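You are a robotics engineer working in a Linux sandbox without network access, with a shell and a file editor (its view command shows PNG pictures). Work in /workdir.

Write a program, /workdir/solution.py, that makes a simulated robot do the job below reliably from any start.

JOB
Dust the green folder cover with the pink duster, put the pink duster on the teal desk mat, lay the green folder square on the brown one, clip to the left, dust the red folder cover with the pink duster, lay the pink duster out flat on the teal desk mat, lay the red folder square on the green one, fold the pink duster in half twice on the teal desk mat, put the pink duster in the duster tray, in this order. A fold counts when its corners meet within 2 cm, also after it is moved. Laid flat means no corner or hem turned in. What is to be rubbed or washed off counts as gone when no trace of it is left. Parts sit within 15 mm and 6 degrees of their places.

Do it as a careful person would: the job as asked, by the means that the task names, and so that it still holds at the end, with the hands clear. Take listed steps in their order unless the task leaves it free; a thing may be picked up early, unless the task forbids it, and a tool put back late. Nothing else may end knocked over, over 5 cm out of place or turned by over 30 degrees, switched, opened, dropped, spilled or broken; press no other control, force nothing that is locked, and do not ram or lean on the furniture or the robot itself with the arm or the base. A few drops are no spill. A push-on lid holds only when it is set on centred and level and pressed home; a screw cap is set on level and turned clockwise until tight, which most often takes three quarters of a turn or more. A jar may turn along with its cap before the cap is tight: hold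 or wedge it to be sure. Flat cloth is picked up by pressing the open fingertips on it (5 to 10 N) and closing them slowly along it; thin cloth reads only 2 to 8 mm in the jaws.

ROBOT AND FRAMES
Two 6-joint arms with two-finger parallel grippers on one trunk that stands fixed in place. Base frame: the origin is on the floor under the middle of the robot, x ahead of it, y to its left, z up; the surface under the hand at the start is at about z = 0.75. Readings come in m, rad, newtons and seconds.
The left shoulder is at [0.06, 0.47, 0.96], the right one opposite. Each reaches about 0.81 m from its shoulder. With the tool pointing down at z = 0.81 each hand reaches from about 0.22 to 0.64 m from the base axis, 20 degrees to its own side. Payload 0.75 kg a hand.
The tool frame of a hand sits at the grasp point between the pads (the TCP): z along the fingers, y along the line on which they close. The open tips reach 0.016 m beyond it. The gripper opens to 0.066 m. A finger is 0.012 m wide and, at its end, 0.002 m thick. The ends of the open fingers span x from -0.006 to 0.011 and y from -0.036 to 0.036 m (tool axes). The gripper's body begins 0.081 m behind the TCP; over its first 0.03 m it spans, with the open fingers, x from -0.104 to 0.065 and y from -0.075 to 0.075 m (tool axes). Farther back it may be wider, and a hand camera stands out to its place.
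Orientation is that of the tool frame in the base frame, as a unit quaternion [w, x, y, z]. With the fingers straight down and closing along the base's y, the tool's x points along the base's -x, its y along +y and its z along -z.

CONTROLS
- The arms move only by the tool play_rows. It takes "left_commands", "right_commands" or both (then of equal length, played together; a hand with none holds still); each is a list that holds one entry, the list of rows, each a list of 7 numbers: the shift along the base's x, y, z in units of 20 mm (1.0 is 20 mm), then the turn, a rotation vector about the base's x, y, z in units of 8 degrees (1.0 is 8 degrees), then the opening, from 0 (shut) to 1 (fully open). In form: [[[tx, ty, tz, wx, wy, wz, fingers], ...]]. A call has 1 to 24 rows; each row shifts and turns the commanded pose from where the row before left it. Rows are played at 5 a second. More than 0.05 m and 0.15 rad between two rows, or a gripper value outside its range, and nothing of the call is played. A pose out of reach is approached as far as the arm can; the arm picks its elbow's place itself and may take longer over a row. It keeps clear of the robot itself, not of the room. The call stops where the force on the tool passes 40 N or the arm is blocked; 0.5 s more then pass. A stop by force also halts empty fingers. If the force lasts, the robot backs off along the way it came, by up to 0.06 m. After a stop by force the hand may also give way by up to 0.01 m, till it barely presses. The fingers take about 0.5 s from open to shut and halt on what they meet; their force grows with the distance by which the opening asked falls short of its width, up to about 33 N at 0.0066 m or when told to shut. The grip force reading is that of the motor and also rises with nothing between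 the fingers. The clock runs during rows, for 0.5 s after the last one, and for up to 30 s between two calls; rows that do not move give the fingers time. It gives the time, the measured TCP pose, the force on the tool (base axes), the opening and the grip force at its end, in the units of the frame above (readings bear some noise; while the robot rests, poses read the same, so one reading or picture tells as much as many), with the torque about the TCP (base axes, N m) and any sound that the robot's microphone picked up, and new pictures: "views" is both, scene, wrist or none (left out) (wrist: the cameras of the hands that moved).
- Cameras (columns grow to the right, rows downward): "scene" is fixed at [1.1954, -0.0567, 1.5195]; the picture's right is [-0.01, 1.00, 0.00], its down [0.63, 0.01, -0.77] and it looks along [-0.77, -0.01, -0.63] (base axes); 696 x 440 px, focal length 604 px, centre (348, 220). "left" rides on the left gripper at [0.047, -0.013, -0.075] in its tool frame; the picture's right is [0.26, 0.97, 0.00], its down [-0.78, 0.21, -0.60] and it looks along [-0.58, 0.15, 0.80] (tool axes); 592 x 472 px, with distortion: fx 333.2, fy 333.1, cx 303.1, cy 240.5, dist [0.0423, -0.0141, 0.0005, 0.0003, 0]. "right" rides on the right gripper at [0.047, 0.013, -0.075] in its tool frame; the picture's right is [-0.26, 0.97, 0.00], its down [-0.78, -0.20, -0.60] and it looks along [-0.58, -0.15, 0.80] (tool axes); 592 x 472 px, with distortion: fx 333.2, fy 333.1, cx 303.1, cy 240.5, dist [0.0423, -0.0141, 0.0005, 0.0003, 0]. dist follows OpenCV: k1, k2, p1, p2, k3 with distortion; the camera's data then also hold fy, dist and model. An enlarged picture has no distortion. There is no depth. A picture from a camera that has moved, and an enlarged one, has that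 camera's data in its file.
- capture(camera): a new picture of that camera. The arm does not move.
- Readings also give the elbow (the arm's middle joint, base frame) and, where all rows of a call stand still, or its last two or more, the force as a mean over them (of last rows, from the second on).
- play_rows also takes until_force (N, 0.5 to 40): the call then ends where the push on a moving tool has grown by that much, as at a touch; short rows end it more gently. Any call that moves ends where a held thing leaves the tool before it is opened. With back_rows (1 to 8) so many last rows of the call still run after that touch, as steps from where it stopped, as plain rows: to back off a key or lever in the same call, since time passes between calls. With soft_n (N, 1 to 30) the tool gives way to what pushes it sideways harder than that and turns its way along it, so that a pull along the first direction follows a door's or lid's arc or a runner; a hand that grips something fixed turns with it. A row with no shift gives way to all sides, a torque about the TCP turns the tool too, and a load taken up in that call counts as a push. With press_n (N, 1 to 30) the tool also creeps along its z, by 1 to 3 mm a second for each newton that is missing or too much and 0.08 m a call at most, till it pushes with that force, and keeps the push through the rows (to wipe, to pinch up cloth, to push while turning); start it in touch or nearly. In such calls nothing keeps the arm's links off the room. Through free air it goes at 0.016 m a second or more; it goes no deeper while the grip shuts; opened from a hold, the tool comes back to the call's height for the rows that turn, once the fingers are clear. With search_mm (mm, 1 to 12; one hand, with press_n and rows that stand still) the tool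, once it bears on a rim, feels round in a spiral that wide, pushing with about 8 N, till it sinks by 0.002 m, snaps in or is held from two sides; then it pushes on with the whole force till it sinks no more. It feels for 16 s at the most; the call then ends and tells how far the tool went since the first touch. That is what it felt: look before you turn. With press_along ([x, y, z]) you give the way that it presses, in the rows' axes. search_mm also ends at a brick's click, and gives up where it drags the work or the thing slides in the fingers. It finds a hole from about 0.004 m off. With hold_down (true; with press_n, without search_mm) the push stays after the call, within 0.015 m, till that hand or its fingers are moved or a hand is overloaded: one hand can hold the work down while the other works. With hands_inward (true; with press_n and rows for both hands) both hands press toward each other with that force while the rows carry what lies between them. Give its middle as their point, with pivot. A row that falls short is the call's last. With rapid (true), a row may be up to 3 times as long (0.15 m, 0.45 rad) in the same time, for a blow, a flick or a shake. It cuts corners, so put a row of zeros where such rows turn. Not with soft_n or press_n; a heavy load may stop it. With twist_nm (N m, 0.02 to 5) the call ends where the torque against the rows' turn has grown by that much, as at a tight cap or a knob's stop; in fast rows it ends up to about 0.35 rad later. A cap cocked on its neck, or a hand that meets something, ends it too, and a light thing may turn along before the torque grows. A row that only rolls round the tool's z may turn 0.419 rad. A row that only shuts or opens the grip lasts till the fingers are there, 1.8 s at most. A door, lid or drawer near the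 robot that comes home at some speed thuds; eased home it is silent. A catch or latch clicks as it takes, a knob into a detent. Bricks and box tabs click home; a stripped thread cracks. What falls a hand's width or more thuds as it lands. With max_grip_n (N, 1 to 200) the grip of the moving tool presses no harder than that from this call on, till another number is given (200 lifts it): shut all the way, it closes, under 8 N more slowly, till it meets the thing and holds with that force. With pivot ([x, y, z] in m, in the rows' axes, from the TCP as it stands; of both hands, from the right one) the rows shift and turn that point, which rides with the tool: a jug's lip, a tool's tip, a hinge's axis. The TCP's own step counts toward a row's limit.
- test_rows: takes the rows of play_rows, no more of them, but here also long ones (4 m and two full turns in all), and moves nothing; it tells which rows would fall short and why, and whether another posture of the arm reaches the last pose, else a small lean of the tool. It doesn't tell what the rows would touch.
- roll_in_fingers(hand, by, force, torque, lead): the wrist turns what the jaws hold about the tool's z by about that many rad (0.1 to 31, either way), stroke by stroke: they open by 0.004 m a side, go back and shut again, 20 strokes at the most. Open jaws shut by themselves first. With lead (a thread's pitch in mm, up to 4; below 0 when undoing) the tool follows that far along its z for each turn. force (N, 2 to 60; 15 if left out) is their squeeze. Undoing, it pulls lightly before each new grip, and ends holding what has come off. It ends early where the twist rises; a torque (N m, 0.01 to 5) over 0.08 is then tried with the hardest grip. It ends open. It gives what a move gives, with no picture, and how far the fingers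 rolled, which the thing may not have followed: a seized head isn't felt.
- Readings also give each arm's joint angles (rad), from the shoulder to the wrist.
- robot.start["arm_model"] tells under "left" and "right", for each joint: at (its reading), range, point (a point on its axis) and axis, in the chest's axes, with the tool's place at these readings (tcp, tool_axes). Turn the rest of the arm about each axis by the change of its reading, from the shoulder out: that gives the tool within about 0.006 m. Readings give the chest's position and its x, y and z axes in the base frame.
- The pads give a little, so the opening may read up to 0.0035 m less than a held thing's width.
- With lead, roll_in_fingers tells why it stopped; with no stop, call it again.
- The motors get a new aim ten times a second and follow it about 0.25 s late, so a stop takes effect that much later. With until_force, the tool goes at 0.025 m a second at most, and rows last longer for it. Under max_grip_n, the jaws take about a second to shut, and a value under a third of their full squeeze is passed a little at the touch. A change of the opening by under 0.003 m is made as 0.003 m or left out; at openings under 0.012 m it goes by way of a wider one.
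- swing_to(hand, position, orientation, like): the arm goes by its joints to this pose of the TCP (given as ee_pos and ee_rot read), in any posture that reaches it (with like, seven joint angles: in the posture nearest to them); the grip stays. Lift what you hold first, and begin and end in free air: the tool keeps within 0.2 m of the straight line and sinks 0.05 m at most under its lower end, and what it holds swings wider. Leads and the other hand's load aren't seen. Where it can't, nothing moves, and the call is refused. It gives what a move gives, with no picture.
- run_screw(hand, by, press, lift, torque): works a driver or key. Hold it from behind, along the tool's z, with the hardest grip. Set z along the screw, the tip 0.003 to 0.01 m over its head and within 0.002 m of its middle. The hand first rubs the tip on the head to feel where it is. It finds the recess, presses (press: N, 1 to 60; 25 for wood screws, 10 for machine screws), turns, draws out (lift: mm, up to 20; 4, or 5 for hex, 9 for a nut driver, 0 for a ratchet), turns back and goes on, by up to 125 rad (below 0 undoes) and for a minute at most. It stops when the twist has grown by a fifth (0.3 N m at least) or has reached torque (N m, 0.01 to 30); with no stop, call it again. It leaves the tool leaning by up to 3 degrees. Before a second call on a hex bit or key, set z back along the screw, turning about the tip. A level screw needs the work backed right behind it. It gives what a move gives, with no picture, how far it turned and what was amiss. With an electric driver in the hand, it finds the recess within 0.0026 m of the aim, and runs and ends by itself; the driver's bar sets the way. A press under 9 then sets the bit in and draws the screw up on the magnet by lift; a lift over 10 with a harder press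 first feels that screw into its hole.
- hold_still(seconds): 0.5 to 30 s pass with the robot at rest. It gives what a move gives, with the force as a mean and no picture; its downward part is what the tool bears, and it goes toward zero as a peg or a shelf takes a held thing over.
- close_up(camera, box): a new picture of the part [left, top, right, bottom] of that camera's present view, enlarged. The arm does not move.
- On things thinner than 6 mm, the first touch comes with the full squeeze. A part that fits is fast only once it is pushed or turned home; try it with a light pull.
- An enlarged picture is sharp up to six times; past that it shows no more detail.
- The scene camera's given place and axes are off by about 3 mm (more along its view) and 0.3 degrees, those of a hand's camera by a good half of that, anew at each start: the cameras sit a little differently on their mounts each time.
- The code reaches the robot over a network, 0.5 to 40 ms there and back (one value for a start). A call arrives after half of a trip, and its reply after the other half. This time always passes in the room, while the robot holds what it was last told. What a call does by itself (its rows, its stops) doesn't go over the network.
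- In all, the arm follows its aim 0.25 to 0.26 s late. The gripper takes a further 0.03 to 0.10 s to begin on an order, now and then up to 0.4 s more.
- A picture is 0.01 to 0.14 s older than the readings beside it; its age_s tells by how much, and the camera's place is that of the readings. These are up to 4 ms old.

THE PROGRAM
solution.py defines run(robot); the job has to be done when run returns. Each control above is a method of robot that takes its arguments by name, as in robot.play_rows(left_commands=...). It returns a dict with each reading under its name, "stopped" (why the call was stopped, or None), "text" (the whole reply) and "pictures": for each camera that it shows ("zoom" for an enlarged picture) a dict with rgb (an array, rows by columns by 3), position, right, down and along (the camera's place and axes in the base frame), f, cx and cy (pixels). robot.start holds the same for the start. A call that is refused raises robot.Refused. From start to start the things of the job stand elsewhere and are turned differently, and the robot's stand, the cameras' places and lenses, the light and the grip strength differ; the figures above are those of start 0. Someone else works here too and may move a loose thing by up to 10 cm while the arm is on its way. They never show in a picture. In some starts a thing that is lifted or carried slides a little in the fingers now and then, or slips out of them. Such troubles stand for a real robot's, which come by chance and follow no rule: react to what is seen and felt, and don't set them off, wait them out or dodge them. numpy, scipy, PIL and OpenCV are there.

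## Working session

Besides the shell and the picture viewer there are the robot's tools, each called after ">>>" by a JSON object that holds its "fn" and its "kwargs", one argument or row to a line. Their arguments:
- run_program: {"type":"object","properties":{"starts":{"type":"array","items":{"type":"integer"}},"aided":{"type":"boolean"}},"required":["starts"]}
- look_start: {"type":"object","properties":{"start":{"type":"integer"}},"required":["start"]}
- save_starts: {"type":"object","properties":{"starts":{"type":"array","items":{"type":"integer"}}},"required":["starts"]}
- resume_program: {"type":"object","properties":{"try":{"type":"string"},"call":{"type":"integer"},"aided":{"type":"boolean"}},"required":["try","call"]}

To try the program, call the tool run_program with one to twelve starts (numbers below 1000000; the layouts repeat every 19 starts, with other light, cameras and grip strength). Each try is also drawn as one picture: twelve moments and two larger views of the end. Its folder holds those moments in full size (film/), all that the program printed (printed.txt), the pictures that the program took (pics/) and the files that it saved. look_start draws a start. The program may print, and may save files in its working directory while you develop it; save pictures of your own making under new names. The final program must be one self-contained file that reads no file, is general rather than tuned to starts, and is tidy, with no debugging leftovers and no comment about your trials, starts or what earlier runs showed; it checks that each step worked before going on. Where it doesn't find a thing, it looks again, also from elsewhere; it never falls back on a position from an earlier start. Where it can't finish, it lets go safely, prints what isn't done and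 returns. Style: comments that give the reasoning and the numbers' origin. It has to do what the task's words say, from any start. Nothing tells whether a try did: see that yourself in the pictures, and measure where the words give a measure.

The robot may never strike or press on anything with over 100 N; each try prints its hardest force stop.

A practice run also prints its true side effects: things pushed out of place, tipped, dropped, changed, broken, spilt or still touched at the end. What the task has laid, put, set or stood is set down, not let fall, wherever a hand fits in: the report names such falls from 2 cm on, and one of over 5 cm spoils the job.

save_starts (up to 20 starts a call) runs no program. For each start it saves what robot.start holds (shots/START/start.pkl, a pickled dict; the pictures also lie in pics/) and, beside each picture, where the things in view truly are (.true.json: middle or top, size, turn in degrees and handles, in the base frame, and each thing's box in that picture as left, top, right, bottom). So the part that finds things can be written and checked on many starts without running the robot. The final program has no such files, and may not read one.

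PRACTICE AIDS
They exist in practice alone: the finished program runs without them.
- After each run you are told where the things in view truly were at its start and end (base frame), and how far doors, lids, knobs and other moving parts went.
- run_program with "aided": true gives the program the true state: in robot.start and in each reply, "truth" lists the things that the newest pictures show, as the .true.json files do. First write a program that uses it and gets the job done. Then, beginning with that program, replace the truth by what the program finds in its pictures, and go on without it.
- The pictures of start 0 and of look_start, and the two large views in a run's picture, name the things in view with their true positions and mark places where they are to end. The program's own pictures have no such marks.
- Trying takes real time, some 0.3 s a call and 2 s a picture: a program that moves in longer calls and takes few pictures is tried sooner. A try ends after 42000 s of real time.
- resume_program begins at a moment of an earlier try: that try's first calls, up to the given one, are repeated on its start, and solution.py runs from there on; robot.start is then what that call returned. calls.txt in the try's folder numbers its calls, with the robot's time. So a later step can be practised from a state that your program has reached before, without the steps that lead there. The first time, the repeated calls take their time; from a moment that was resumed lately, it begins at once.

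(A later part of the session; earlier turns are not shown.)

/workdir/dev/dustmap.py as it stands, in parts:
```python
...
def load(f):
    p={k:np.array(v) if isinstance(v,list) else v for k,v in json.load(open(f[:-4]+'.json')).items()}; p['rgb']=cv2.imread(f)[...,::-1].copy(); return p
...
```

```bash
cd /workdir; cat dev/m_job.py
```

```text
# ----------------------------------------------------------------------------- the desk

class Desk:
    """Finds the rigid things of the job with the scene camera."""

    SHAPES = {"teal": (MAT_SIZE, MAT_OUTLINE, 0.004), "pale": (TRAY_SIZE, TRAY_OUTLINE, 0.035)}

    def __init__(self, robot):
        self.robot = robot
        self.whole = View(robot.start["pictures"]["scene"])

    def look(self):
        self.whole = View(self.robot.capture(camera="scene")["pictures"]["scene"])
        return self.whole

    def look_at(self, pose, half=0.22):
        corners = [pose.at(u, v) for u in (-half, half) for v in (-half, half)]
        return View(self.robot.close_up(camera="scene", box=self.whole.box(corners))["pictures"]["zoom"])

    def find(self, colour, height, near=None):
        """The pose of the thing of that colour whose top is at that height. It is sought where it is
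        expected, if anywhere, and all over the desk if its outline is not there."""
        size, shape, thickness = self.SHAPES.get(colour, (FOLDER_SIZE, FOLDER_OUTLINE, FOLDER_THICKNESS))
        for attempt in range(3):
            if near is None or attempt:
                view = self.look()
                near, _ = search_pose(view, likeness(view, colour), height, size, shape, thickness)
            view = self.look_at(near)
            guess = Pose(*near.middle[:2], height, near.yaw)
            pose, contrast = fit_pose(view, likeness(view, colour), guess, shape, thickness)
            note("## find", colour, mm(pose.middle), round(np.degrees(pose.yaw), 1), round(contrast, 2))
            if contrast > 0.15:
                return pose
        raise Failed(f"the {colour} thing was not found")


# ----------------------------------------------------------------------------- handling

def level(v):
    return unit(v * vec(1, 1, 0))


def azimuth(v):
    return np.degrees(np.arctan2(v[1], v[0]))


def at_height(point, z):
    return vec(point[0], point[1], z)


DUSTER_LENGTH, DUSTER_WIDTH = 0.270, 0.297      # along and across its stripes
INSET = 0.020                                   # the corners are held this far in from the side hems
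SPAN = DUSTER_WIDTH - 2 * INSET
BITE = 0.023                                    # how much of a single hem goes into the jaws
GRIP_FORCE = 28


class Bite:
    """A pinch at an edge of the duster: one finger stands on the mat outside the edge, the other on the
    cloth. Closing turns the edge up between the jaws, which then hold it by its faces."""

    def __init__(self, hand, edge, inward, yaw, depth, gap, lean):
        self.hand, self.inward, self.opening = hand, inward, depth + gap
        half_rise = self.opening / 2 * np.sin(np.radians(lean))
        self.tip = at_height(edge + inward * (depth - self.opening / 2), MAT_TOP + half_rise + 0.001)
        rot = pointing(yaw, lean, azimuth(inward))
        # Any further lean that the reach needs is about the closing line, so that both tips stay down.
        self.rot = hand.within_reach(self.tip + 0.02 * Z, rot, rot[:, 1], 0.577)
        if self.rot[2, 2] > -0.8:
            self.rot = hand.within_reach(self.tip, hand.within_reach(self.tip, rot, reach=0.60), rot[:, 1], 0.58)


class Job:
    def __init__(self, robot):
        self.robot, self.desk = robot, Desk(robot)
        self.left, self.right = self.hands = Hand(robot, LEFT), Hand(robot, RIGHT)
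        self.held = {}          # for each hand that holds the duster, its orientation when it took hold

    def park(self, *hands):
        """Take empty hands up and out of the camera's and each other's way."""
        paths = [hand.path() for hand in hands or self.hands]
        for path in paths:
            path.to(at_height(path.tip, max(path.tip[2], 0.90)))
            path.to(vec(0.30, 0.40 if path.side == LEFT else -0.40, 1.02), pointing(-45 if path.side == LEFT else 45), JAW)
        play(*paths)

    def find_mat(self):
        self.mat = self.desk.find("teal", MAT_TOP, getattr(self, "mat", None))

    def calibrate(self, hand):
        """Correct the hand's readings by where its camera sees the mat's outline."""
        view = hand.view()
        doubt = (0.002, 0.015) if hand.calibrated else (0.004, 0.06)
        image = without_fingers(likeness(view, "teal"), hand.side)
        rotation, shift, support = fit_camera(view, image, self.mat, MAT_OUTLINE, hand.tcp, doubt)
        note("# cal", hand.side, support, mm(shift), np.degrees(Rotation.from_matrix(rotation).as_rotvec()).round(1))
        if support >= 25:
            hand.correct(rotation, shift)
            hand.calibrated = True

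    # -- the duster

    def pinch(self, plan, press, follow=0.0):
        """Carry out the bites that plan() gives and lift a little. follow is how far the hand moves inward
        as it closes, in half openings: at 1 the inner finger stays put and drags no layer along."""
        bites = plan()
        play(*[b.hand.path().to(b.tip + 0.15 * Z, b.rot, JAW).to(b.tip + 0.11 * Z, b.rot, step=0.02) for b in bites], views="wrist")
        for bite in bites:
            self.calibrate(bite.hand)
        bites = plan()
        play(*[b.hand.path().to(b.tip + 0.05 * Z, b.rot, b.opening, step=0.025) for b in bites])
        steer(*[(b.hand, b.tip + 0.022 * Z, b.rot) for b in bites])
        steer(*[(b.hand, b.tip + 0.003 * Z, b.rot) for b in bites], step=0.008)
        self.log("down", bites)
        paths = [b.hand.path().to(rows=4).by(b.inward * follow * b.opening / 2, grip=0, rows=4).to(rows=3) for b in bites]
        play(*paths, press_n=press, press_along=[0, 0, -1], max_grip_n=GRIP_FORCE)
        self.log("shut", bites)
        for bite in bites:
            # The push has left the aim about 8 mm under the tips, wherever it was before.
            bite.hand.aim = at_height(bite.hand.aim, bite.hand.tip[2] - 0.008)
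            self.held[bite.hand] = bite.rot
        play(*[b.hand.path().to(b.hand.tip + 0.045 * Z + 0.012 * b.inward, step=0.015) for b in bites], views="wrist")
        self.log("lifted", bites)
        return bites

    def put_back(self, bites):
        for bite in bites:
            bite.hand.holding = False
        steer(*[(b.hand, at_height(b.hand.tip - 0.012 * b.inward, b.tip[2] + 0.010), b.rot) for b in bites])
        self.let_go([b.hand for b in bites], -bites[0].inward, bites[0].opening)

    def let_go(self, hands, outward, opening):
        """Open so that the inner finger stays put and the turned-up edge falls flat, then rise."""
        for hand in hands:
            hand.holding = False
        play(*[hand.path().by(outward * opening / 2, grip=opening, rows=4).by(0.09 * Z, step=0.025) for hand in hands])

    def take_near_corners(self):
        """Take the spread duster by its two near corners, one in each hand."""
        hands = list(self.hands)
        for attempt in range(4):
            def plan():
                corners = self.corners("flat")
                left = level(corners[0] - corners[1])
                ahead = np.cross(left, Z)
                return [Bite(hand, corner - side * INSET * left, ahead, azimuth(ahead) - side * 90, BITE + 0.003 * attempt, 0.009, 9)
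                        for hand, corner, side in ((self.left, corners[0], 1), (self.right, corners[1], -1)) if hand in hands]

            self.pinch(plan, 6 + attempt)
            hands = [hand for hand in hands if hand.width < EMPTY]
            if not hands:
                self.left.holding = self.right.holding = True
                return
        raise Failed("the duster's corners could not be picked up")

    def hem_ends(self, ahead, left):
        """The hands' places for the held hem to lie taut, its middle at that place on the mat."""
        return [(hand, self.mat.at(ahead, left + side * (SPAN / 2 + 0.002), 0.003), turn(Z, self.mat.yaw) @ turn(Z, -self.held_yaw(hand)) @ self.held[hand])
                for hand, side in ((self.left, 1), (self.right, -1))]

    def held_yaw(self, hand):
        closing = self.held[hand][:, 1]
        return np.arctan(closing[1] / closing[0])

    def drape(self, ends, ahead, length, drag):
        """Lay down what hangs that far below the hands: its free end lands first, and the hands come back
        and down on an arc that keeps it taut and drags it a little, so that no hem stays turned under."""
        travel(ends, [ahead * (length + drag + 0.012) + Z * (length + 0.05)], 0.04)
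        self.log("hang")
        arc = [(1.0, 1.0), (0.46, 0.69), (0.18, 0.37), (0.04, 0.145)]
        travel(ends, [ahead * (length + drag + 0.012) + Z * (length + 0.025)]
               + [ahead * (out * length + 0.012) + Z * up * length for out, up in arc])
        steer(*[(hand, tip + 0.008 * Z, rot) for hand, tip, rot in ends])

    def lay_flat(self):
        ends = self.hem_ends(-0.145 + BITE, 0.0)
        self.drape(ends, self.mat.ahead, DUSTER_LENGTH - BITE, 0.02)
        self.let_go(self.hands, -self.mat.ahead, BITE + 0.009)
        self.park()
        self.log("laid")

    # -- dusting

    def wiping_pose(self, cover, u, v, up=0.0):
        """The left hand on the cover, and the right one holding the other corner up out of its way."""
        tip = cover.at(u, v, up)
        trailing = tip + 0.212 * level(SHOULDER[RIGHT] - tip) + 0.07 * Z
        trailing[0] = max(trailing[0], 0.24)
        return tip, trailing

    def wipe(self, cover, route):
        left_rot, right_rot = pointing(-90), pointing(90, 35, 60)

        def go(stations, lag, step):
            paths = [hand.path() for hand in self.hands]
            for station in stations:
                tip, trailing = self.wiping_pose(cover, *station)
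                in_step((paths[0], tip + lag, left_rot), (paths[1], trailing, right_rot), step=step)
            play(*paths)

        travel([(hand, at_height(hand.tip, 1.08), hand.aim_rot) for hand in self.hands], [0 * Z], 0.04)
        go([(-0.10, 0.03, 0.26), (-0.10, 0.03, 0.20), (0.0, 0.03, 0.06), (0.03, 0.03, 0.025)], 0 * Z, 0.04)
        lag = (self.left.aim - self.left.tip) * Z
        go([(0.05, 0.03, self.p("wz"))], lag, 0.012)
        for first in range(0, len(route), 4):
            # Each station is given twice: the pause lets the trailing arm get right into the corner.
            go([(u, v, self.p("wz")) for u, v in route[first:first + 4] for _ in range(2)], lag, MAX_SHIFT)
            self.log("wiped", at=cover)
        travel([(hand, hand.aim, hand.aim_rot) for hand in self.hands], [0.10 * Z], 0.03)
        travel(self.hem_ends(-0.06, -0.02), [0.33 * Z], 0.04)

    def dust(self, colour, height):
        self.find_mat()
        cover = self.desk.find(colour, height)
        self.take_near_corners()
        lanes = np.linspace(0.072, -0.076, 6)
        serpentine = [(u * (-1) ** i, v) for i, v in enumerate(lanes) for u in (0.148, -0.148)]
        border = [(0.148, -0.076), (-0.148, -0.076), (-0.148, 0.072), (0.148, 0.072)]
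        for route in (serpentine, border + border[:1] + border[::-1])[:self.p("passes")]:
            self.wipe(cover, route)
            cover = self.desk.find(colour, height, cover)

    # -- folders

    SLOPE, SKEW, FOLDER_BITE = np.radians(35), np.radians(25), 0.033

    def tab_grip(self, folder, raised):
        """Tip, orientation and snug opening of the right hand on the tab of a folder that is raised by that
        angle about its spine. The hand slopes so that its body clears the desk, and is skewed for reach."""
        slope = turn(folder.ahead, -self.SLOPE)
        spine = folder.at(-0.055, FOLDER_SIZE[1] / 2, -FOLDER_THICKNESS)
        edge = spine + turn(folder.ahead, -raised) @ (Z * FOLDER_THICKNESS / 2 - folder.left * (FOLDER_SIZE[1] + TAB))
        wedge = self.FOLDER_BITE * np.tan(self.SLOPE - raised)
        tip = edge + slope @ (self.FOLDER_BITE * (folder.left + np.tan(self.SKEW) * folder.ahead) + Z * wedge / 2)
        return tip, slope @ folder.axes @ turn(Z, -self.SKEW) @ pointing(0, 90, 90), FOLDER_THICKNESS + wedge

    def push(self, hand, point, direction, distance, rot, opening):
        """Push a thing's edge at that point horizontally by that distance, with the fingertips."""
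        start = point - direction * 0.022
        play(hand.path().to(start + 0.09 * Z, rot, opening).to(start + 0.035 * Z, rot, step=0.025))
        steer((hand, start + 0.012 * Z, rot))
        steer((hand, start, rot))
        for share in (0.0, 0.6, 1.0):
            steer((hand, point + direction * (share * distance - 0.007), rot), step=0.010)
        play(hand.path().by(-direction * 0.03, step=0.015).by(0.09 * Z))

    def pick_folder(self, folder):
        hand = self.right
        tip, rot, snug = self.tab_grip(folder, 0)
        back = -rot[:, 2]
        play(hand.path().to(tip + 0.10 * back + 0.07 * Z, rot, snug + 0.022).to(tip + 0.10 * back, rot, step=0.025), views="wrist")
        steer((hand, tip + 0.06 * back, rot), step=0.015)
        steer((hand, tip + 0.02 * back, rot), step=0.012)
        steer((hand, tip, rot), step=0.010)
        self.log("tab", at=folder)
        path, lag = hand.path().to(grip=snug, rows=2), hand.aim - hand.tip
        for raised in np.linspace(0, self.SLOPE, 8)[1:]:
            tip, rot, snug = self.tab_grip(folder, raised)
            path.to(tip + lag + 0.010 * Z, rot, snug - 0.004, step=0.015)
        play(path.to(grip=0).to(rows=2), max_grip_n=33)
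        self.log("raised", at=folder)
        if not 0.009 < hand.width < 0.020:
            raise Failed("the folder is not in the jaws")
        hand.holding = True
        play(hand.path().by(0.05 * Z, step=0.02))

    def put_folder(self, place):
        """Set the spine down first, then lower the tab, which ends overhanging, with the lower finger free."""
        hand = self.right
        tip, rot, snug = self.tab_grip(place, self.SLOPE)
        play(hand.path().to(at_height(tip, max(hand.aim[2], tip[2] + 0.06)), rot, step=0.03))
        self.log("carried", at=place)
        steer((hand, tip + 0.025 * Z, rot), step=0.015)
        steer((hand, tip + 0.002 * Z, rot), step=0.008)
        hand.holding = False
        path, lag = hand.path(), hand.aim - hand.tip
        for raised in np.linspace(self.SLOPE, 0, 8)[1:]:
            tip, rot, snug = self.tab_grip(place, raised)
            path.to(tip + lag, rot, snug + 0.006, step=0.012)
        play(path)
        steer((hand, tip + 0.004 * rot[:, 1] * np.sign(rot[2, 1]), rot))
        self.log("lowered", at=place)
        play(hand.path().to(grip=snug + 0.020, rows=2).by(-0.06 * place.left, step=0.012).by(0.10 * Z - 0.02 * place.left))
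        self.park(hand)

    def square(self, colour, place):
        """Push the folder by its edges until it lies on its place."""
        folder = place.moved(*(-0.03 * place.left[:2]))
        for attempt in range(6):
            folder = self.desk.find(colour, place.middle[2], folder)
            self.log("square", at=place)
            ahead, left, _ = folder.local(place.middle)
            twist = place.yaw - folder.yaw
            if max(abs(ahead), abs(left)) < 0.006 and abs(twist) < np.radians(2.5):
                return
            if abs(ahead) > abs(left) + 0.12 * abs(twist):
                direction = np.sign(ahead) * folder.ahead
                point, distance = folder.middle - direction * FOLDER_SIZE[0] / 2, abs(ahead)
                rot, opening = pointing(np.degrees(folder.yaw), 10, 180) if ahead > 0 else pointing(np.degrees(folder.yaw)), JAW
            else:
                # A push off the middle turns the folder; 0.027 m2 is its gyration about the pushed edge.
                station = np.clip(0.027 * twist / (left or 1e-6), -0.15, 0.15)
                station = 0.016 if -0.025 < station < 0.016 else station
                distance = left + station * twist
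                direction = np.sign(distance) * folder.left
                tab = TAB if station < 0 < distance else 0.0
                point, distance = folder.at(station, 0) - direction * (FOLDER_SIZE[1] / 2 + tab), abs(distance)
                rot, opening = pointing(np.degrees(folder.yaw) + 90), 0.0
            self.push(self.right, point - 0.014 * Z, direction, distance, rot, opening)
            self.park(self.right)
        raise Failed(f"the {colour} folder does not lie square")

    def stack(self, colour, height, onto, onto_height):
        folder = self.desk.find(colour, height)
        if colour == "red":
            # Its tab lies flush with the tray's wall: slide it out until a finger fits underneath.
            self.push(self.left, folder.at(0, FOLDER_SIZE[1] / 2, -0.007), -folder.left, 0.042, pointing(np.degrees(folder.yaw) - 90), JAW)
            self.park(self.left)
            folder = self.desk.find(colour, height, folder.moved(*(-0.04 * folder.left[:2])))
        under = self.desk.find(onto, onto_height)
        place = under.moved(0, 0, z=FOLDER_THICKNESS)
        self.pick_folder(folder)
        self.put_folder(place.moved(*(-0.032 * place.left[:2])))
        self.square(colour, place)

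    # -- folding

    def first_fold(self, left):
        """Hang the duster from its near hem, lay its free half down going outward, and come back over it."""
        self.take_near_corners()
        length, ahead = DUSTER_LENGTH - BITE, self.mat.ahead
        ends = self.hem_ends(-0.118, left)

        def go(way, step=0.025):
            travel(ends, [ahead * out + Z * up for out, up in way], step)

        go([(0.02, 0.14), (0.02, length + 0.07), (-0.04, length + 0.06)], 0.035)
        go([(-0.04, length + 0.025), (0, length), (0.54 * length, 0.72 * length), (0.78 * length, 0.44 * length), (0.82 * length, 0.32 * length)])
        self.log("flipped", wrist=True)
        go([(0.55 * length, 0.4 * length), (BITE + 0.04, 0.075), (BITE + 0.008, 0.045)])
        self.log("over", wrist=True)
        corners = self.corners("bottom")
        across = level(corners[3] - corners[2])
        middle = (corners[3] + corners[2]) / 2 + np.cross(across, Z) * (BITE - 0.011) + across * self.p("pre")
        goals = [(hand, at_height(middle + side * across * (SPAN - self.p("slack")) / 2, MAT_TOP + 0.013), rot)
                 for (hand, _, rot), side in zip(ends, (1, -1))]
        steer(*[(hand, tip + 0.012 * Z, rot) for hand, tip, rot in goals])
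        steer(*goals, step=0.008, views="wrist")
        self.log("placed")
        self.let_go(self.hands, -ahead, BITE + 0.009)
        self.park()
        self.log("fold1")

    def second_fold(self):
        """Take the strip's left end, both layers, and lay it on the right end."""
        hand, depth, middle = self.right, self.p("d2"), self.p("e2")

        def plan():
            corners = self.corners("strip")
            across = level(corners[0] + corners[3] - corners[1] - corners[2])
            ahead = np.cross(across, Z)
            edge = (corners[0] + corners[3]) / 2 + ahead * middle
            edge = edge + across * max(0, (corners[3] - corners[0]) @ across / 2)
            return [Bite(hand, edge, -across, azimuth(ahead), depth, 0.006, self.p("lean2"))]

        for attempt in range(4):
            bite, = self.pinch(plan, 7, self.p("follow2"))
            if hand.width > 0.0036:
                break
            self.put_back([bite])
        else:
            raise Failed("the folded duster's end could not be picked up")
        hand.holding = True
        across = -bite.inward
        ahead = np.cross(across, Z)
        rot = turn(ahead, np.radians(self.p("lean2") + self.p("turn2"))) @ bite.rot
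        drag = np.clip(-0.20 - self.mat.middle[1], -0.10, 0.06) + 0.085
        halfway = turn(ahead, np.radians(self.p("lean2") + 12)) @ bite.rot
        play(hand.path().to(bite.tip + across * (drag - 0.05) + 0.13 * Z, halfway, step=0.025))
        self.log("dragged")
        corners = self.corners("end")
        end = at_height((corners[1] + corners[2]) / 2 + ahead * middle + across * depth, MAT_TOP)
        travel([(hand, end, rot)], [across * 0.10 + 0.135 * Z, across * 0.035 + 0.10 * Z, across * 0.012 + 0.06 * Z])
        self.log("over", wrist=True)
        corners = self.corners("end")
        end = at_height((corners[1] + corners[2]) / 2 + ahead * middle + across * (depth - 0.010), MAT_TOP + 0.024)
        steer((hand, end + 0.012 * Z, rot))
        steer((hand, end, rot), step=0.008, views="wrist")
        self.log("placed", [Goal(hand, end)])
        self.let_go([hand], -across, depth + 0.012)
        self.park(hand)
        self.log("fold2")

    def into_tray(self):
        hand, depth = self.left, self.p("d4")
        tray = self.find_tray()

        def plan():
            spine, across = self.spine()
            return [Bite(hand, spine, -across, azimuth(np.cross(across, Z)), depth, 0.008, self.p("lean4"))]

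        for attempt in range(4):
            bite, = self.pinch(plan, self.p("press4"), self.p("follow4"))
            if hand.width > 0.006:
                break
            self.put_back([bite])
        else:
            raise Failed("the folded duster could not be picked up")
        hand.holding = True
        play(hand.path().by(0.04 * bite.inward + 0.06 * Z, step=0.02).by(0.10 * Z + 0.01 * bite.inward, step=0.025))
        self.log("up")
        # The tray is roomier along its length, so the duster is turned to lie that way.
        rot = turn(Z, tray.yaw - np.radians(azimuth(bite.inward))) @ bite.rot
        ends = [(hand, at_height(tray.at(-0.045, 0), TABLE_TOP + 0.016), rot)]
        self.here = tray
        self.drape(ends, tray.ahead, 0.150 - depth, 0.015)
        self.log("draped")
        self.let_go([hand], -tray.ahead, bite.opening)
        self.park(hand)
        self.log("end")
```

```bash
cd /workdir; cat dev/x1.py dev/build2.sh dev/fake.py dev/lib.py
```

```text
from collections import namedtuple
import traceback
Goal=namedtuple('Goal','hand tip')
class Aided(Job):
    here=None
    def p(s,k): return s.P[k]
    def truth(s,at=None,half=.22):
        at=at or s.here or s.mat
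        return s.robot.close_up(camera='scene',box=s.desk.whole.box([at.at(u,v,w) for u in(-half,half) for v in(-half,half) for w in(0,.06)]))['truth']
    def log(s,tag,bites=(),at=None,wrist=False):
        if wrist:
            for h in s.hands:
                if h.holding: h.view()
        for b in bites: note('# off',tag,b.hand.side,mm(b.hand.tip-b.tip),'w',round(b.hand.width*1000,1))
        if tag=='down' and s.P.get('quick',1) and len(bites)>1: return
        for t in s.truth(at):
            if at is None and t['name']=='pink duster' and 'own_corners' in t:
                s.o=np.array(t['own_corners']); note('##',tag,str(mm(s.o)).replace(', ',' '),t['lies_open'],t['top_z'])
            elif at is not None and 'yaw' in t and ('folder' in t['name'] or 'tray' in t['name']) and np.linalg.norm(np.array(t['centre'])[:2]-at.middle[:2])<.15:
                note('##',tag,t['name'][:5],mm(t['centre']),t['yaw']+90,t['tilt'])
    def corners(s,kind):
        if kind not in('bottom',) and not(kind=='end'): s.log('look')
        return s.o
    def spine(s):
        v=s.desk.look_at(s.mat); o=s.o; across=s.mat.left; m=o.mean(0)
        line=m+s.mat.ahead*s.p('e4')+np.arange(.08,.22,.001)[:,None]*across; line[:,2]=.768
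        teal=np.nan_to_num(v.sample(likeness(v,'teal'),line))
        if not hasattr(s,'sp'): s.sp=line[np.argmax(teal>.5)] if (teal>.5).any() else line[70]; note('## spine',mm(s.sp-m))
        return s.sp,across
    def find_tray(s):
        try: s.desk.find('pale',TRAY_TOP)
        except Failed: pass
        t=[t for t in s.truth(s.tray0) if t['name']=='duster tray'][0]; note('## tray',t['centre'],t['yaw']+90)
        return Pose(*t['centre'][:2],TRAY_TOP,np.radians(t['yaw']+90))
    def jog(s):
        h=s.left; tray=s.here
        for d in (-tray.ahead,tray.left):
            o=s.o; a=o@d; other=tray.left if abs(d@tray.ahead)>.5 else -tray.ahead
            if a.max()-a.min()<.007: continue
            p=d*a.min()+other*((o@other).max()+.008); p[2]=.757
            if abs(tray.local(p-d*.025)[1])>.098 or abs(tray.local(p-d*.025)[0])>.13: note('## nojog'); continue
            s.push(h,p,d,a.max()-a.min()+.002,pointing(azimuth(d)%180-180+(0 if 1 else 90)),0.0); s.log('jog')
def run(robot):
    j=Aided(robot); g=truth(robot.start,'green folder'); k=KEYS[(round(g['centre'][0]*1000),round(g['centre'][1]*1000))]
    j.tray0=Pose(*g['centre'],0)
    j.P=dict(wz=0,passes=2,pre=-.010,slack=0,d2=.028,e2=.065,lean2=8,follow2=1,turn2=25,d4=.042,e4=.065,lean4=14,press4=6,follow4=1)
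    j.P.update({0:{},1:dict(passes=0,lean2=5,turn2=40,lean4=20,follow4=0),2:dict(wz=.003,lean2=11,e2=.05,d4=.05,lean4=10),
      3:dict(passes=0,slack=.012,pre=-.004,follow4=.5,lean4=18),6:dict(passes=0,follow2=1.4,turn2=40,e2=.05,d4=.034,lean4=20),
      8:dict(wz=-.003,slack=.012,pre=-.004,turn2=15,follow4=0),9:dict(passes=0,lean2=5,d2=.022,e2=.04,d4=.05,lean4=18,e4=.05),
      10:dict(passes=1,turn2=40,lean4=18),11:dict(passes=1,lean2=11,follow2=.5,d4=.034),13:dict(passes=0,lean2=5,turn2=40,press4=4,lean4=24)}[k])
    def step(f,*a):
        note('### ',f.__name__,a)
        try: f(*a); return True
        except Exception as e:
            note(traceback.format_exc()); print(f.__name__,repr(e)[:90])
            for h in j.hands: h.holding=False
            play(*[h.path().to(grip=JAW) for h in j.hands]); j.park()
    j.park(); j.find_mat()
    if not j.P['passes']:
        play(*[h.path().to(j.mat.at(-.13,s*.13,.15),pointing(-s*90),JAW).by(-.04*Z,step=.02) for h,s in zip(j.hands,(1,-1))],views='wrist')
        for h in j.hands: j.calibrate(h)
        j.park()
    if j.P['passes'] and step(j.dust,'green',.813): step(j.lay_flat)
    step(j.stack,'green',.813,'brown',.778)
    if j.P['passes'] and step(j.dust,'red',.799): step(j.lay_flat)
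    step(j.stack,'red',.799,'green',.792)
    j.find_mat()
    step(j.first_fold,np.clip(-.125-j.mat.middle[1],-.04,.03)) and step(j.second_fold) and step(j.into_tray) and step(j.jog)
#!/bin/sh
cd /workdir; cat dev/m_kin.py dev/m_move.py dev/m_see.py dev/m_dbg.py dev/m_job.py dev/$1.py > solution.py; python -m py_compile solution.py
# dry run of solution.py against a kinematic stand-in, only to catch coding errors and reach problems
import sys,pickle,json,os,glob,numpy as np
from scipy.spatial.transform import Rotation as Ro
sys.path.insert(0,'/workdir'); os.makedirs('/tmp/fake',exist_ok=True); os.chdir('/tmp/fake')
for f in glob.glob('*'): os.remove(f)
class Fake:
    class Refused(Exception): pass
    def __init__(s,n):
        s.start=pickle.load(open(f'/workdir/shots/{n}/start.pkl','rb')); s.start['truth']=sum([json.load(open(f'/workdir/shots/{n}/pics/000_{c}.true.json'))['things'] for c in('scene','left','right')],[])
        s.start['truth']+=[dict(name='duster tray',centre=list(np.array([t for t in s.start['truth'] if t['name']=='green folder' and 'centre' in t][0]['centre'])+[0,.012,0]),yaw=-90,tilt=0)]
        s.r=dict(s.start); s.r.update(stopped=None,text='')
    def play_rows(s,left_commands=None,right_commands=None,**o):
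        for h,c in(('left',left_commands),('right',right_commands)):
            if not c: continue
            assert 1<=len(c[0])<=24
            for row in c[0]:
                row=np.array(row); assert np.isfinite(row).all() and np.linalg.norm(row[:3])<=2.5 and np.linalg.norm(row[3:6])*np.radians(8)<=.15
                s.r[h+'_ee_pos']=list(s.r[h+'_ee_pos']+row[:3]*.02); q=np.array(s.r[h+'_ee_rot'])
                s.r[h+'_ee_rot']=list((Ro.from_rotvec(row[3:6]*np.radians(8))*Ro.from_quat(q[[1,2,3,0]])).as_quat()[[3,0,1,2]]); s.r[h+'_gripper_width']=max(row[6]*.066,.010)
                check(s,h)
        s.r['time_s']+=.5+.2*len((left_commands or right_commands)[0]); return dict(s.r)
    def capture(s,**k): return dict(s.r)
    def hold_still(s,**k): return dict(s.r)
    def close_up(s,**k): return dict(s.r,pictures={'zoom':s.start['pictures'][k['camera']]})
import solution
def check(s,h):
    q=s.r[h+'_ee_rot']; Rm=Ro.from_quat([q[1],q[2],q[3],q[0]]).as_matrix(); p=np.array(s.r[h+'_ee_pos']); j=solution.inverse(h,p,Rm)
    d=np.linalg.norm(p-solution.HAND*Rm[:,2]-solution.SHOULDER[h]); bad=[i for i in range(6) if not solution.JOINT_LOW[i]+.03<j[i]<solution.JOINT_HIGH[i]-.03]
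    if d>.597 or bad or abs(j[4])<.2:
        f=sys._getframe(); names=[]
        while f: names.append(f.f_code.co_name); f=f.f_back
        k=(h[0],[n for n in names if hasattr(solution.Job,n) and n!='run'][0],'far' if d>.597 else str(bad)); s.bad.setdefault(k,(np.round(p,2).tolist(),np.round(j,1).tolist()))
for n in sys.argv[1:]:
    f=Fake(int(n)); f.bad={}; solution.run(f); print(n,'t',round(f.r['time_s'])); [print('   ',k,v) for k,v in f.bad.items()]
import pickle,json,glob,sys
for part in ('m_kin','m_move','m_see'): exec(open(f'/workdir/dev/{part}.py').read())
np.set_printoptions(precision=1,suppress=True,linewidth=200)
def loadpic(f):
    p=json.load(open(f[:-4]+'.json')); p['rgb']=cv2.imread(f)[...,::-1].copy(); return p
def start_truth(s):
    seen={}
    for c in ['scene','left','right']:
        for t in json.load(open(f'/workdir/shots/{s}/pics/000_{c}.true.json'))['things']:
            if 'centre' in t: seen[t['name']]=t
    return seen
def tpose(t): return Pose(*t['centre'][:2],t['foot_top_z'][1],np.radians(t['yaw']+90))
def err(p,t): return np.r_[(p.middle-t.middle)[:2]*1000,np.degrees(p.yaw-t.yaw)]
def draw(im,view,pose,shape,col=(255,255,0)):
    for u,v in view.pixels(pose.middle+shape[0]@pose.axes.T): cv2.circle(im,(int(round(u)),int(round(v))),1,col,-1)
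def sheet(ims,cols,f='/workdir/tmp/a.png',k=1):
    ims=[cv2.resize(np.ascontiguousarray(i).astype('u1'),None,fx=k,fy=k,interpolation=cv2.INTER_AREA) for i in ims]
    h=max(i.shape[0] for i in ims); w=max(i.shape[1] for i in ims); W=np.zeros((h*((len(ims)+cols-1)//cols),w*cols,3),'u1')
    for n,i in enumerate(ims): W[n//cols*h:n//cols*h+i.shape[0],n%cols*w:n%cols*w+i.shape[1]]=i if i.ndim==3 else i[...,None]
    cv2.imwrite(f,W[...,::-1])
```

View /workdir/start0/pics/000_scene.png

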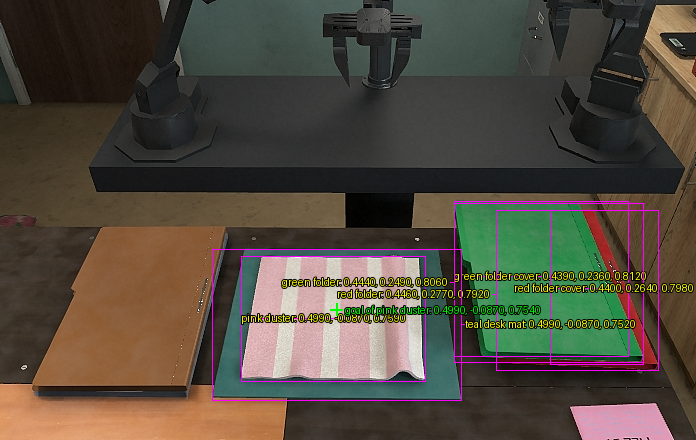

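```bash
cd /workdir; dev/build2.sh x1; time python dev/fake.py 0 10 13 2>&1 | tail -60; ls runs; python - <<'E'
import json
for t in json.load(open('/workdir/shots/0/pics/000_scene.true.json'))['things']: print(t)
E
```

```text
0 t 538
    ('r', 'pick_folder', '[]') ([0.34, 0.02, 0.94], [1.0, 0.3, 1.8, 1.1, 0.1, 0.1])
    ('r', 'pick_folder', '[3]') ([0.35, 0.06, 0.93], [1.1, 0.4, 1.7, 3.0, 0.0, -1.7])
    ('r', 'put_folder', '[]') ([0.4, 0.02, 0.99], [0.9, 0.3, 1.7, 0.8, 0.2, 0.5])
    ('r', 'push', 'far') ([0.41, 0.24, 0.9], [1.1, 1.3, 0.2, -0.0, 0.4, -0.2])
    ('r', 'push', '[1]') ([0.43, 0.2, 0.78], [1.1, 1.4, 0.6, 3.0, 0.2, 2.9])
    ('r', 'pick_folder', '[5]') ([0.35, 0.09, 0.92], [1.1, 0.5, 1.6, -1.8, 0.0, -3.1])
    ('r', 'put_folder', '[5]') ([0.37, 0.12, 0.87], [1.1, 0.7, 1.4, -1.9, 0.0, -3.0])
    ('r', 'put_folder', '[3]') ([0.37, 0.11, 0.82], [1.1, 0.8, 1.5, -3.0, 0.1, -1.9])
    ('r', 'park', '[]') ([0.37, 0.03, 0.91], [1.0, 0.4, 1.8, 2.7, 0.1, -1.4])
    ('r', 'park', 'far') ([0.63, 0.24, 0.9], [0.9, 1.4, 0.2, 1.0, 0.0, -0.0])
    ('l', 'first_fold', '[1]') ([0.64, 0.03, 0.78], [-0.7, 1.2, 0.7, 0.4, 0.5, 0.6])
stack Failed('the green folder does not lie square')
dust Failed('the red thing was not found')
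stack Failed('the red thing was not found')
10 t 328
    ('r', 'pick_folder', '[]') ([0.34, 0.02, 0.92], [1.0, 0.4, 1.9, 2.9, 0.2, -1.6])
    ('r', 'put_folder', '[]') ([0.34, 0.01, 0.99], [1.0, 0.2, 1.9, 1.3, 0.1, 0.0])
    ('r', 'push', '[]') ([0.35, 0.05, 0.93], [1.1, 0.4, 1.7, -0.0, 0.1, -0.2])
    ('r', 'push', '[3]') ([0.36, 0.13, 0.91], [1.1, 0.7, 1.4, -3.0, 0.0, 2.8])
    ('r', 'push', '[1, 3]') ([0.37, 0.25, 0.88], [1.2, 1.2, 0.6, 3.0, 0.1, 2.9])
    ('r', 'push', '[1]') ([0.37, 0.25, 0.86], [1.2, 1.3, 0.6, 3.0, 0.2, 2.9])
    ('r', 'push', 'far') ([0.37, 0.25, 0.82], [1.2, 1.4, 0.5, 2.9, 0.1, 3.0])
    ('r', 'push', '[5]') ([0.37, 0.19, 0.78], [1.1, 1.2, 1.0, 2.8, 0.2, 3.1])
    ('l', 'first_fold', '[]') ([0.48, -0.1, 0.8], [-1.0, 1.0, 1.1, 0.3, 0.2, 0.3])
    ('l', 'first_fold', '[1]') ([0.54, -0.11, 0.79], [-0.9, 1.2, 0.8, 3.0, 0.1, -2.3])
    ('l', 'first_fold', '[1, 3]') ([0.55, -0.11, 0.79], [-0.9, 1.3, 0.8, 3.0, 0.1, -2.4])
    ('l', 'first_fold', 'far') ([0.57, -0.11, 0.78], [-0.8, 1.4, 0.5, 3.1, 0.2, -2.5])
    ('l', 'let_go', 'far') ([0.57, -0.11, 0.77], [-0.9, 1.5, 0.5, -3.1, 0.1, -2.5])
    ('l', 'let_go', '[1, 3]') ([0.57, -0.11, 0.77], [-0.9, 1.4, 0.6, -3.1, 0.2, -2.5])
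    ('l', 'let_go', '[3]') ([0.56, -0.11, 0.86], [-0.9, 1.2, 0.8, -3.1, 0.1, -2.5])
    ('l', 'park', '[3]') ([0.56, -0.11, 0.89], [-0.9, 1.1, 0.8, -3.1, 0.1, -2.5])
    ('l', 'park', '[]') ([0.54, -0.08, 0.92], [-0.9, 0.9, 1.1, 2.8, 0.1, -2.2])
    ('l', 'pinch', '[1]') ([0.49, -0.12, 0.77], [-1.0, 1.2, 0.8, 0.7, 0.3, -1.7])
    ('l', 'into_tray', '[1]') ([0.5, -0.17, 0.84], [-1.0, 1.2, 0.7, 1.3, 0.1, -2.3])
    ('l', 'into_tray', '[1, 3]') ([0.5, -0.19, 0.87], [-1.0, 1.3, 0.6, -3.1, 0.2, 2.2])
    ('l', 'into_tray', 'far') ([0.5, -0.2, 0.88], [-1.0, 1.4, 0.4, -3.1, 0.1, 2.2])
    ('l', 'drape', '[5]') ([0.49, -0.15, 0.97], [-1.1, 1.0, 0.9, 2.1, 0.4, 3.1])
    ('l', 'let_go', '[5]') ([0.32, 0.11, 0.78], [-1.3, 0.9, 1.4, 0.8, 1.5, 3.0])
    ('l', 'park', '[5]') ([0.31, 0.11, 0.92], [-1.3, 0.6, 1.4, 0.8, 1.7, -3.1])
stack Failed('the green folder does not lie square')
stack Failed('the red folder does not lie square')
13 t 409
    ('r', 'pick_folder', '[]') ([0.42, 0.07, 0.93], [0.9, 0.6, 1.5, 1.1, 0.2, 0.1])
    ('r', 'push', 'far') ([0.46, 0.22, 0.9], [1.0, 1.3, 0.2, 0.1, 0.4, -0.4])
    ('r', 'push', '[1, 5]') ([0.5, 0.17, 0.78], [0.9, 1.4, 0.6, 2.7, 0.2, 3.1])
    ('r', 'push', '[1]') ([0.5, 0.16, 0.78], [0.9, 1.3, 0.7, 2.2, 0.1, -2.8])
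    ('r', 'pick_folder', '[1]') ([0.46, 0.17, 0.8], [1.0, 1.2, 0.7, 0.7, 0.2, 0.6])
    ('r', 'put_folder', '[]') ([0.46, 0.21, 0.97], [1.0, 1.1, 0.7, 2.4, 0.1, -1.1])
    ('r', 'park', 'far') ([0.7, 0.26, 0.9], [0.8, 1.4, 0.2, 1.6, 0.1, -0.8])
    ('l', 'first_fold', '[]') ([0.65, 0.03, 0.79], [-0.7, 1.2, 0.9, 0.5, 0.2, 0.5])
    ('l', 'first_fold', '[1]') ([0.66, 0.03, 0.79], [-0.6, 1.2, 0.8, 0.5, 0.1, 0.5])
    ('l', 'let_go', '[1]') ([0.68, 0.03, 0.77], [-0.6, 1.3, 0.7, 2.6, 0.1, -1.6])
    ('l', 'let_go', '[]') ([0.67, 0.03, 0.82], [-0.6, 1.1, 0.9, 2.6, 0.1, -1.6])
    ('l', 'park', '[]') ([0.67, 0.03, 0.89], [-0.6, 1.0, 0.9, 0.6, 0.1, 0.4])
    ('r', 'pinch', '[]') ([0.6, 0.03, 0.84], [0.8, 1.1, 0.9, -0.2, 0.2, 0.7])
    ('r', 'pinch', '[1]') ([0.6, 0.04, 0.78], [0.8, 1.2, 0.8, -0.4, 0.1, 0.9])
    ('r', 'second_fold', '[]') ([0.6, -0.0, 0.83], [0.7, 1.0, 1.1, 1.3, 0.0, -0.8])
    ('l', 'drape', '[5]') ([0.47, 0.26, 0.81], [-0.7, 0.5, 1.8, 0.9, 0.9, -3.0])
    ('l', 'let_go', '[5]') ([0.44, 0.26, 0.79], [-0.8, 0.6, 1.9, 1.0, 0.8, 3.1])
002_start0
003_start0
004_start0
005_start0
005_start2
005_start3
005_start7
006_start0
006_start15
006_start16
006_start2
006_start3
006_start7
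006_start8
007_start0
007_start1
007_start10
007_start13
007_start15
007_start2
007_start3
007_start4
007_start5
007_start6
007_start7
007_start8
008_start0
008_start10
008_start13
008_start2
008_start4
008_start6
009_start0
009_start1
009_start16
009_start2
009_start7
009_start8
010_start0
010_start1
010_start16
010_start2
010_start3
010_start5
010_start6
010_start7
010_start8
010_start9
011_start0
011_start1
011_start10
011_start13
011_start16
011_start2
011_start5
011_start9
{'name': 'pink duster', 'centre': [0.499, -0.087, 0.759], 'corners': [[0.633, -0.233, 0.757], [0.633, 0.045, 0.757], [0.365, 0.058, 0.758], [0.364, -0.234, 0.757]], 'top_z': 0.778, 'own_corners': [[0.365, 0.058, 0.758], [0.364, -0.234, 0.757], [0.633, -0.233, 0.757], [0.633, 0.045, 0.757]], 'lies_open': 0.99, 'box': [241, 256, 425, 381]}
{'name': 'green folder cover', 'centre': [0.439, 0.236, 0.812], 'handles': [[0.35, 0.131, 0.812]], 'moves': 'turns', 'axis': [-1.0, 0.03, 0.0], 'pivot': [0.447, 0.343, 0.813], 'now': -0.0, 'shut_open': [0.0, 182.0], 'box': [454, 201, 628, 356]}
{'name': 'teal desk mat', 'top': [0.499, -0.087, 0.754], 'size': [0.37, 0.33], 'yaw': -90.0}
{'name': 'green folder', 'centre': [0.444, 0.249, 0.806], 'size': [0.233, 0.365, 0.014], 'yaw': -92.0, 'tilt': 0, 'foot_top_z': [0.799, 0.813], 'box': [454, 203, 643, 362]}
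{'name': 'red folder cover', 'centre': [0.44, 0.264, 0.798], 'handles': [[0.349, 0.161, 0.798]], 'moves': 'turns', 'axis': [-1.0, 0.05, 0.0], 'pivot': [0.45, 0.371, 0.799], 'now': -0.0, 'shut_open': [0.0, 182.0], 'box': [550, 210, 643, 364]}
{'name': 'red folder', 'centre': [0.446, 0.277, 0.792], 'size': [0.233, 0.365, 0.014], 'yaw': -93.0, 'tilt': 0, 'foot_top_z': [0.785, 0.799], 'box': [496, 210, 658, 370]}
{'name': 'teal desk mat', 'centre': [0.499, -0.087, 0.752], 'size': [0.37, 0.33, 0.004], 'yaw': -90.0, 'tilt': 0, 'foot_top_z': [0.75, 0.754], 'box': [212, 249, 461, 400]}
real	0m15.983s
user	0m15.447s
sys	0m0.538s
```

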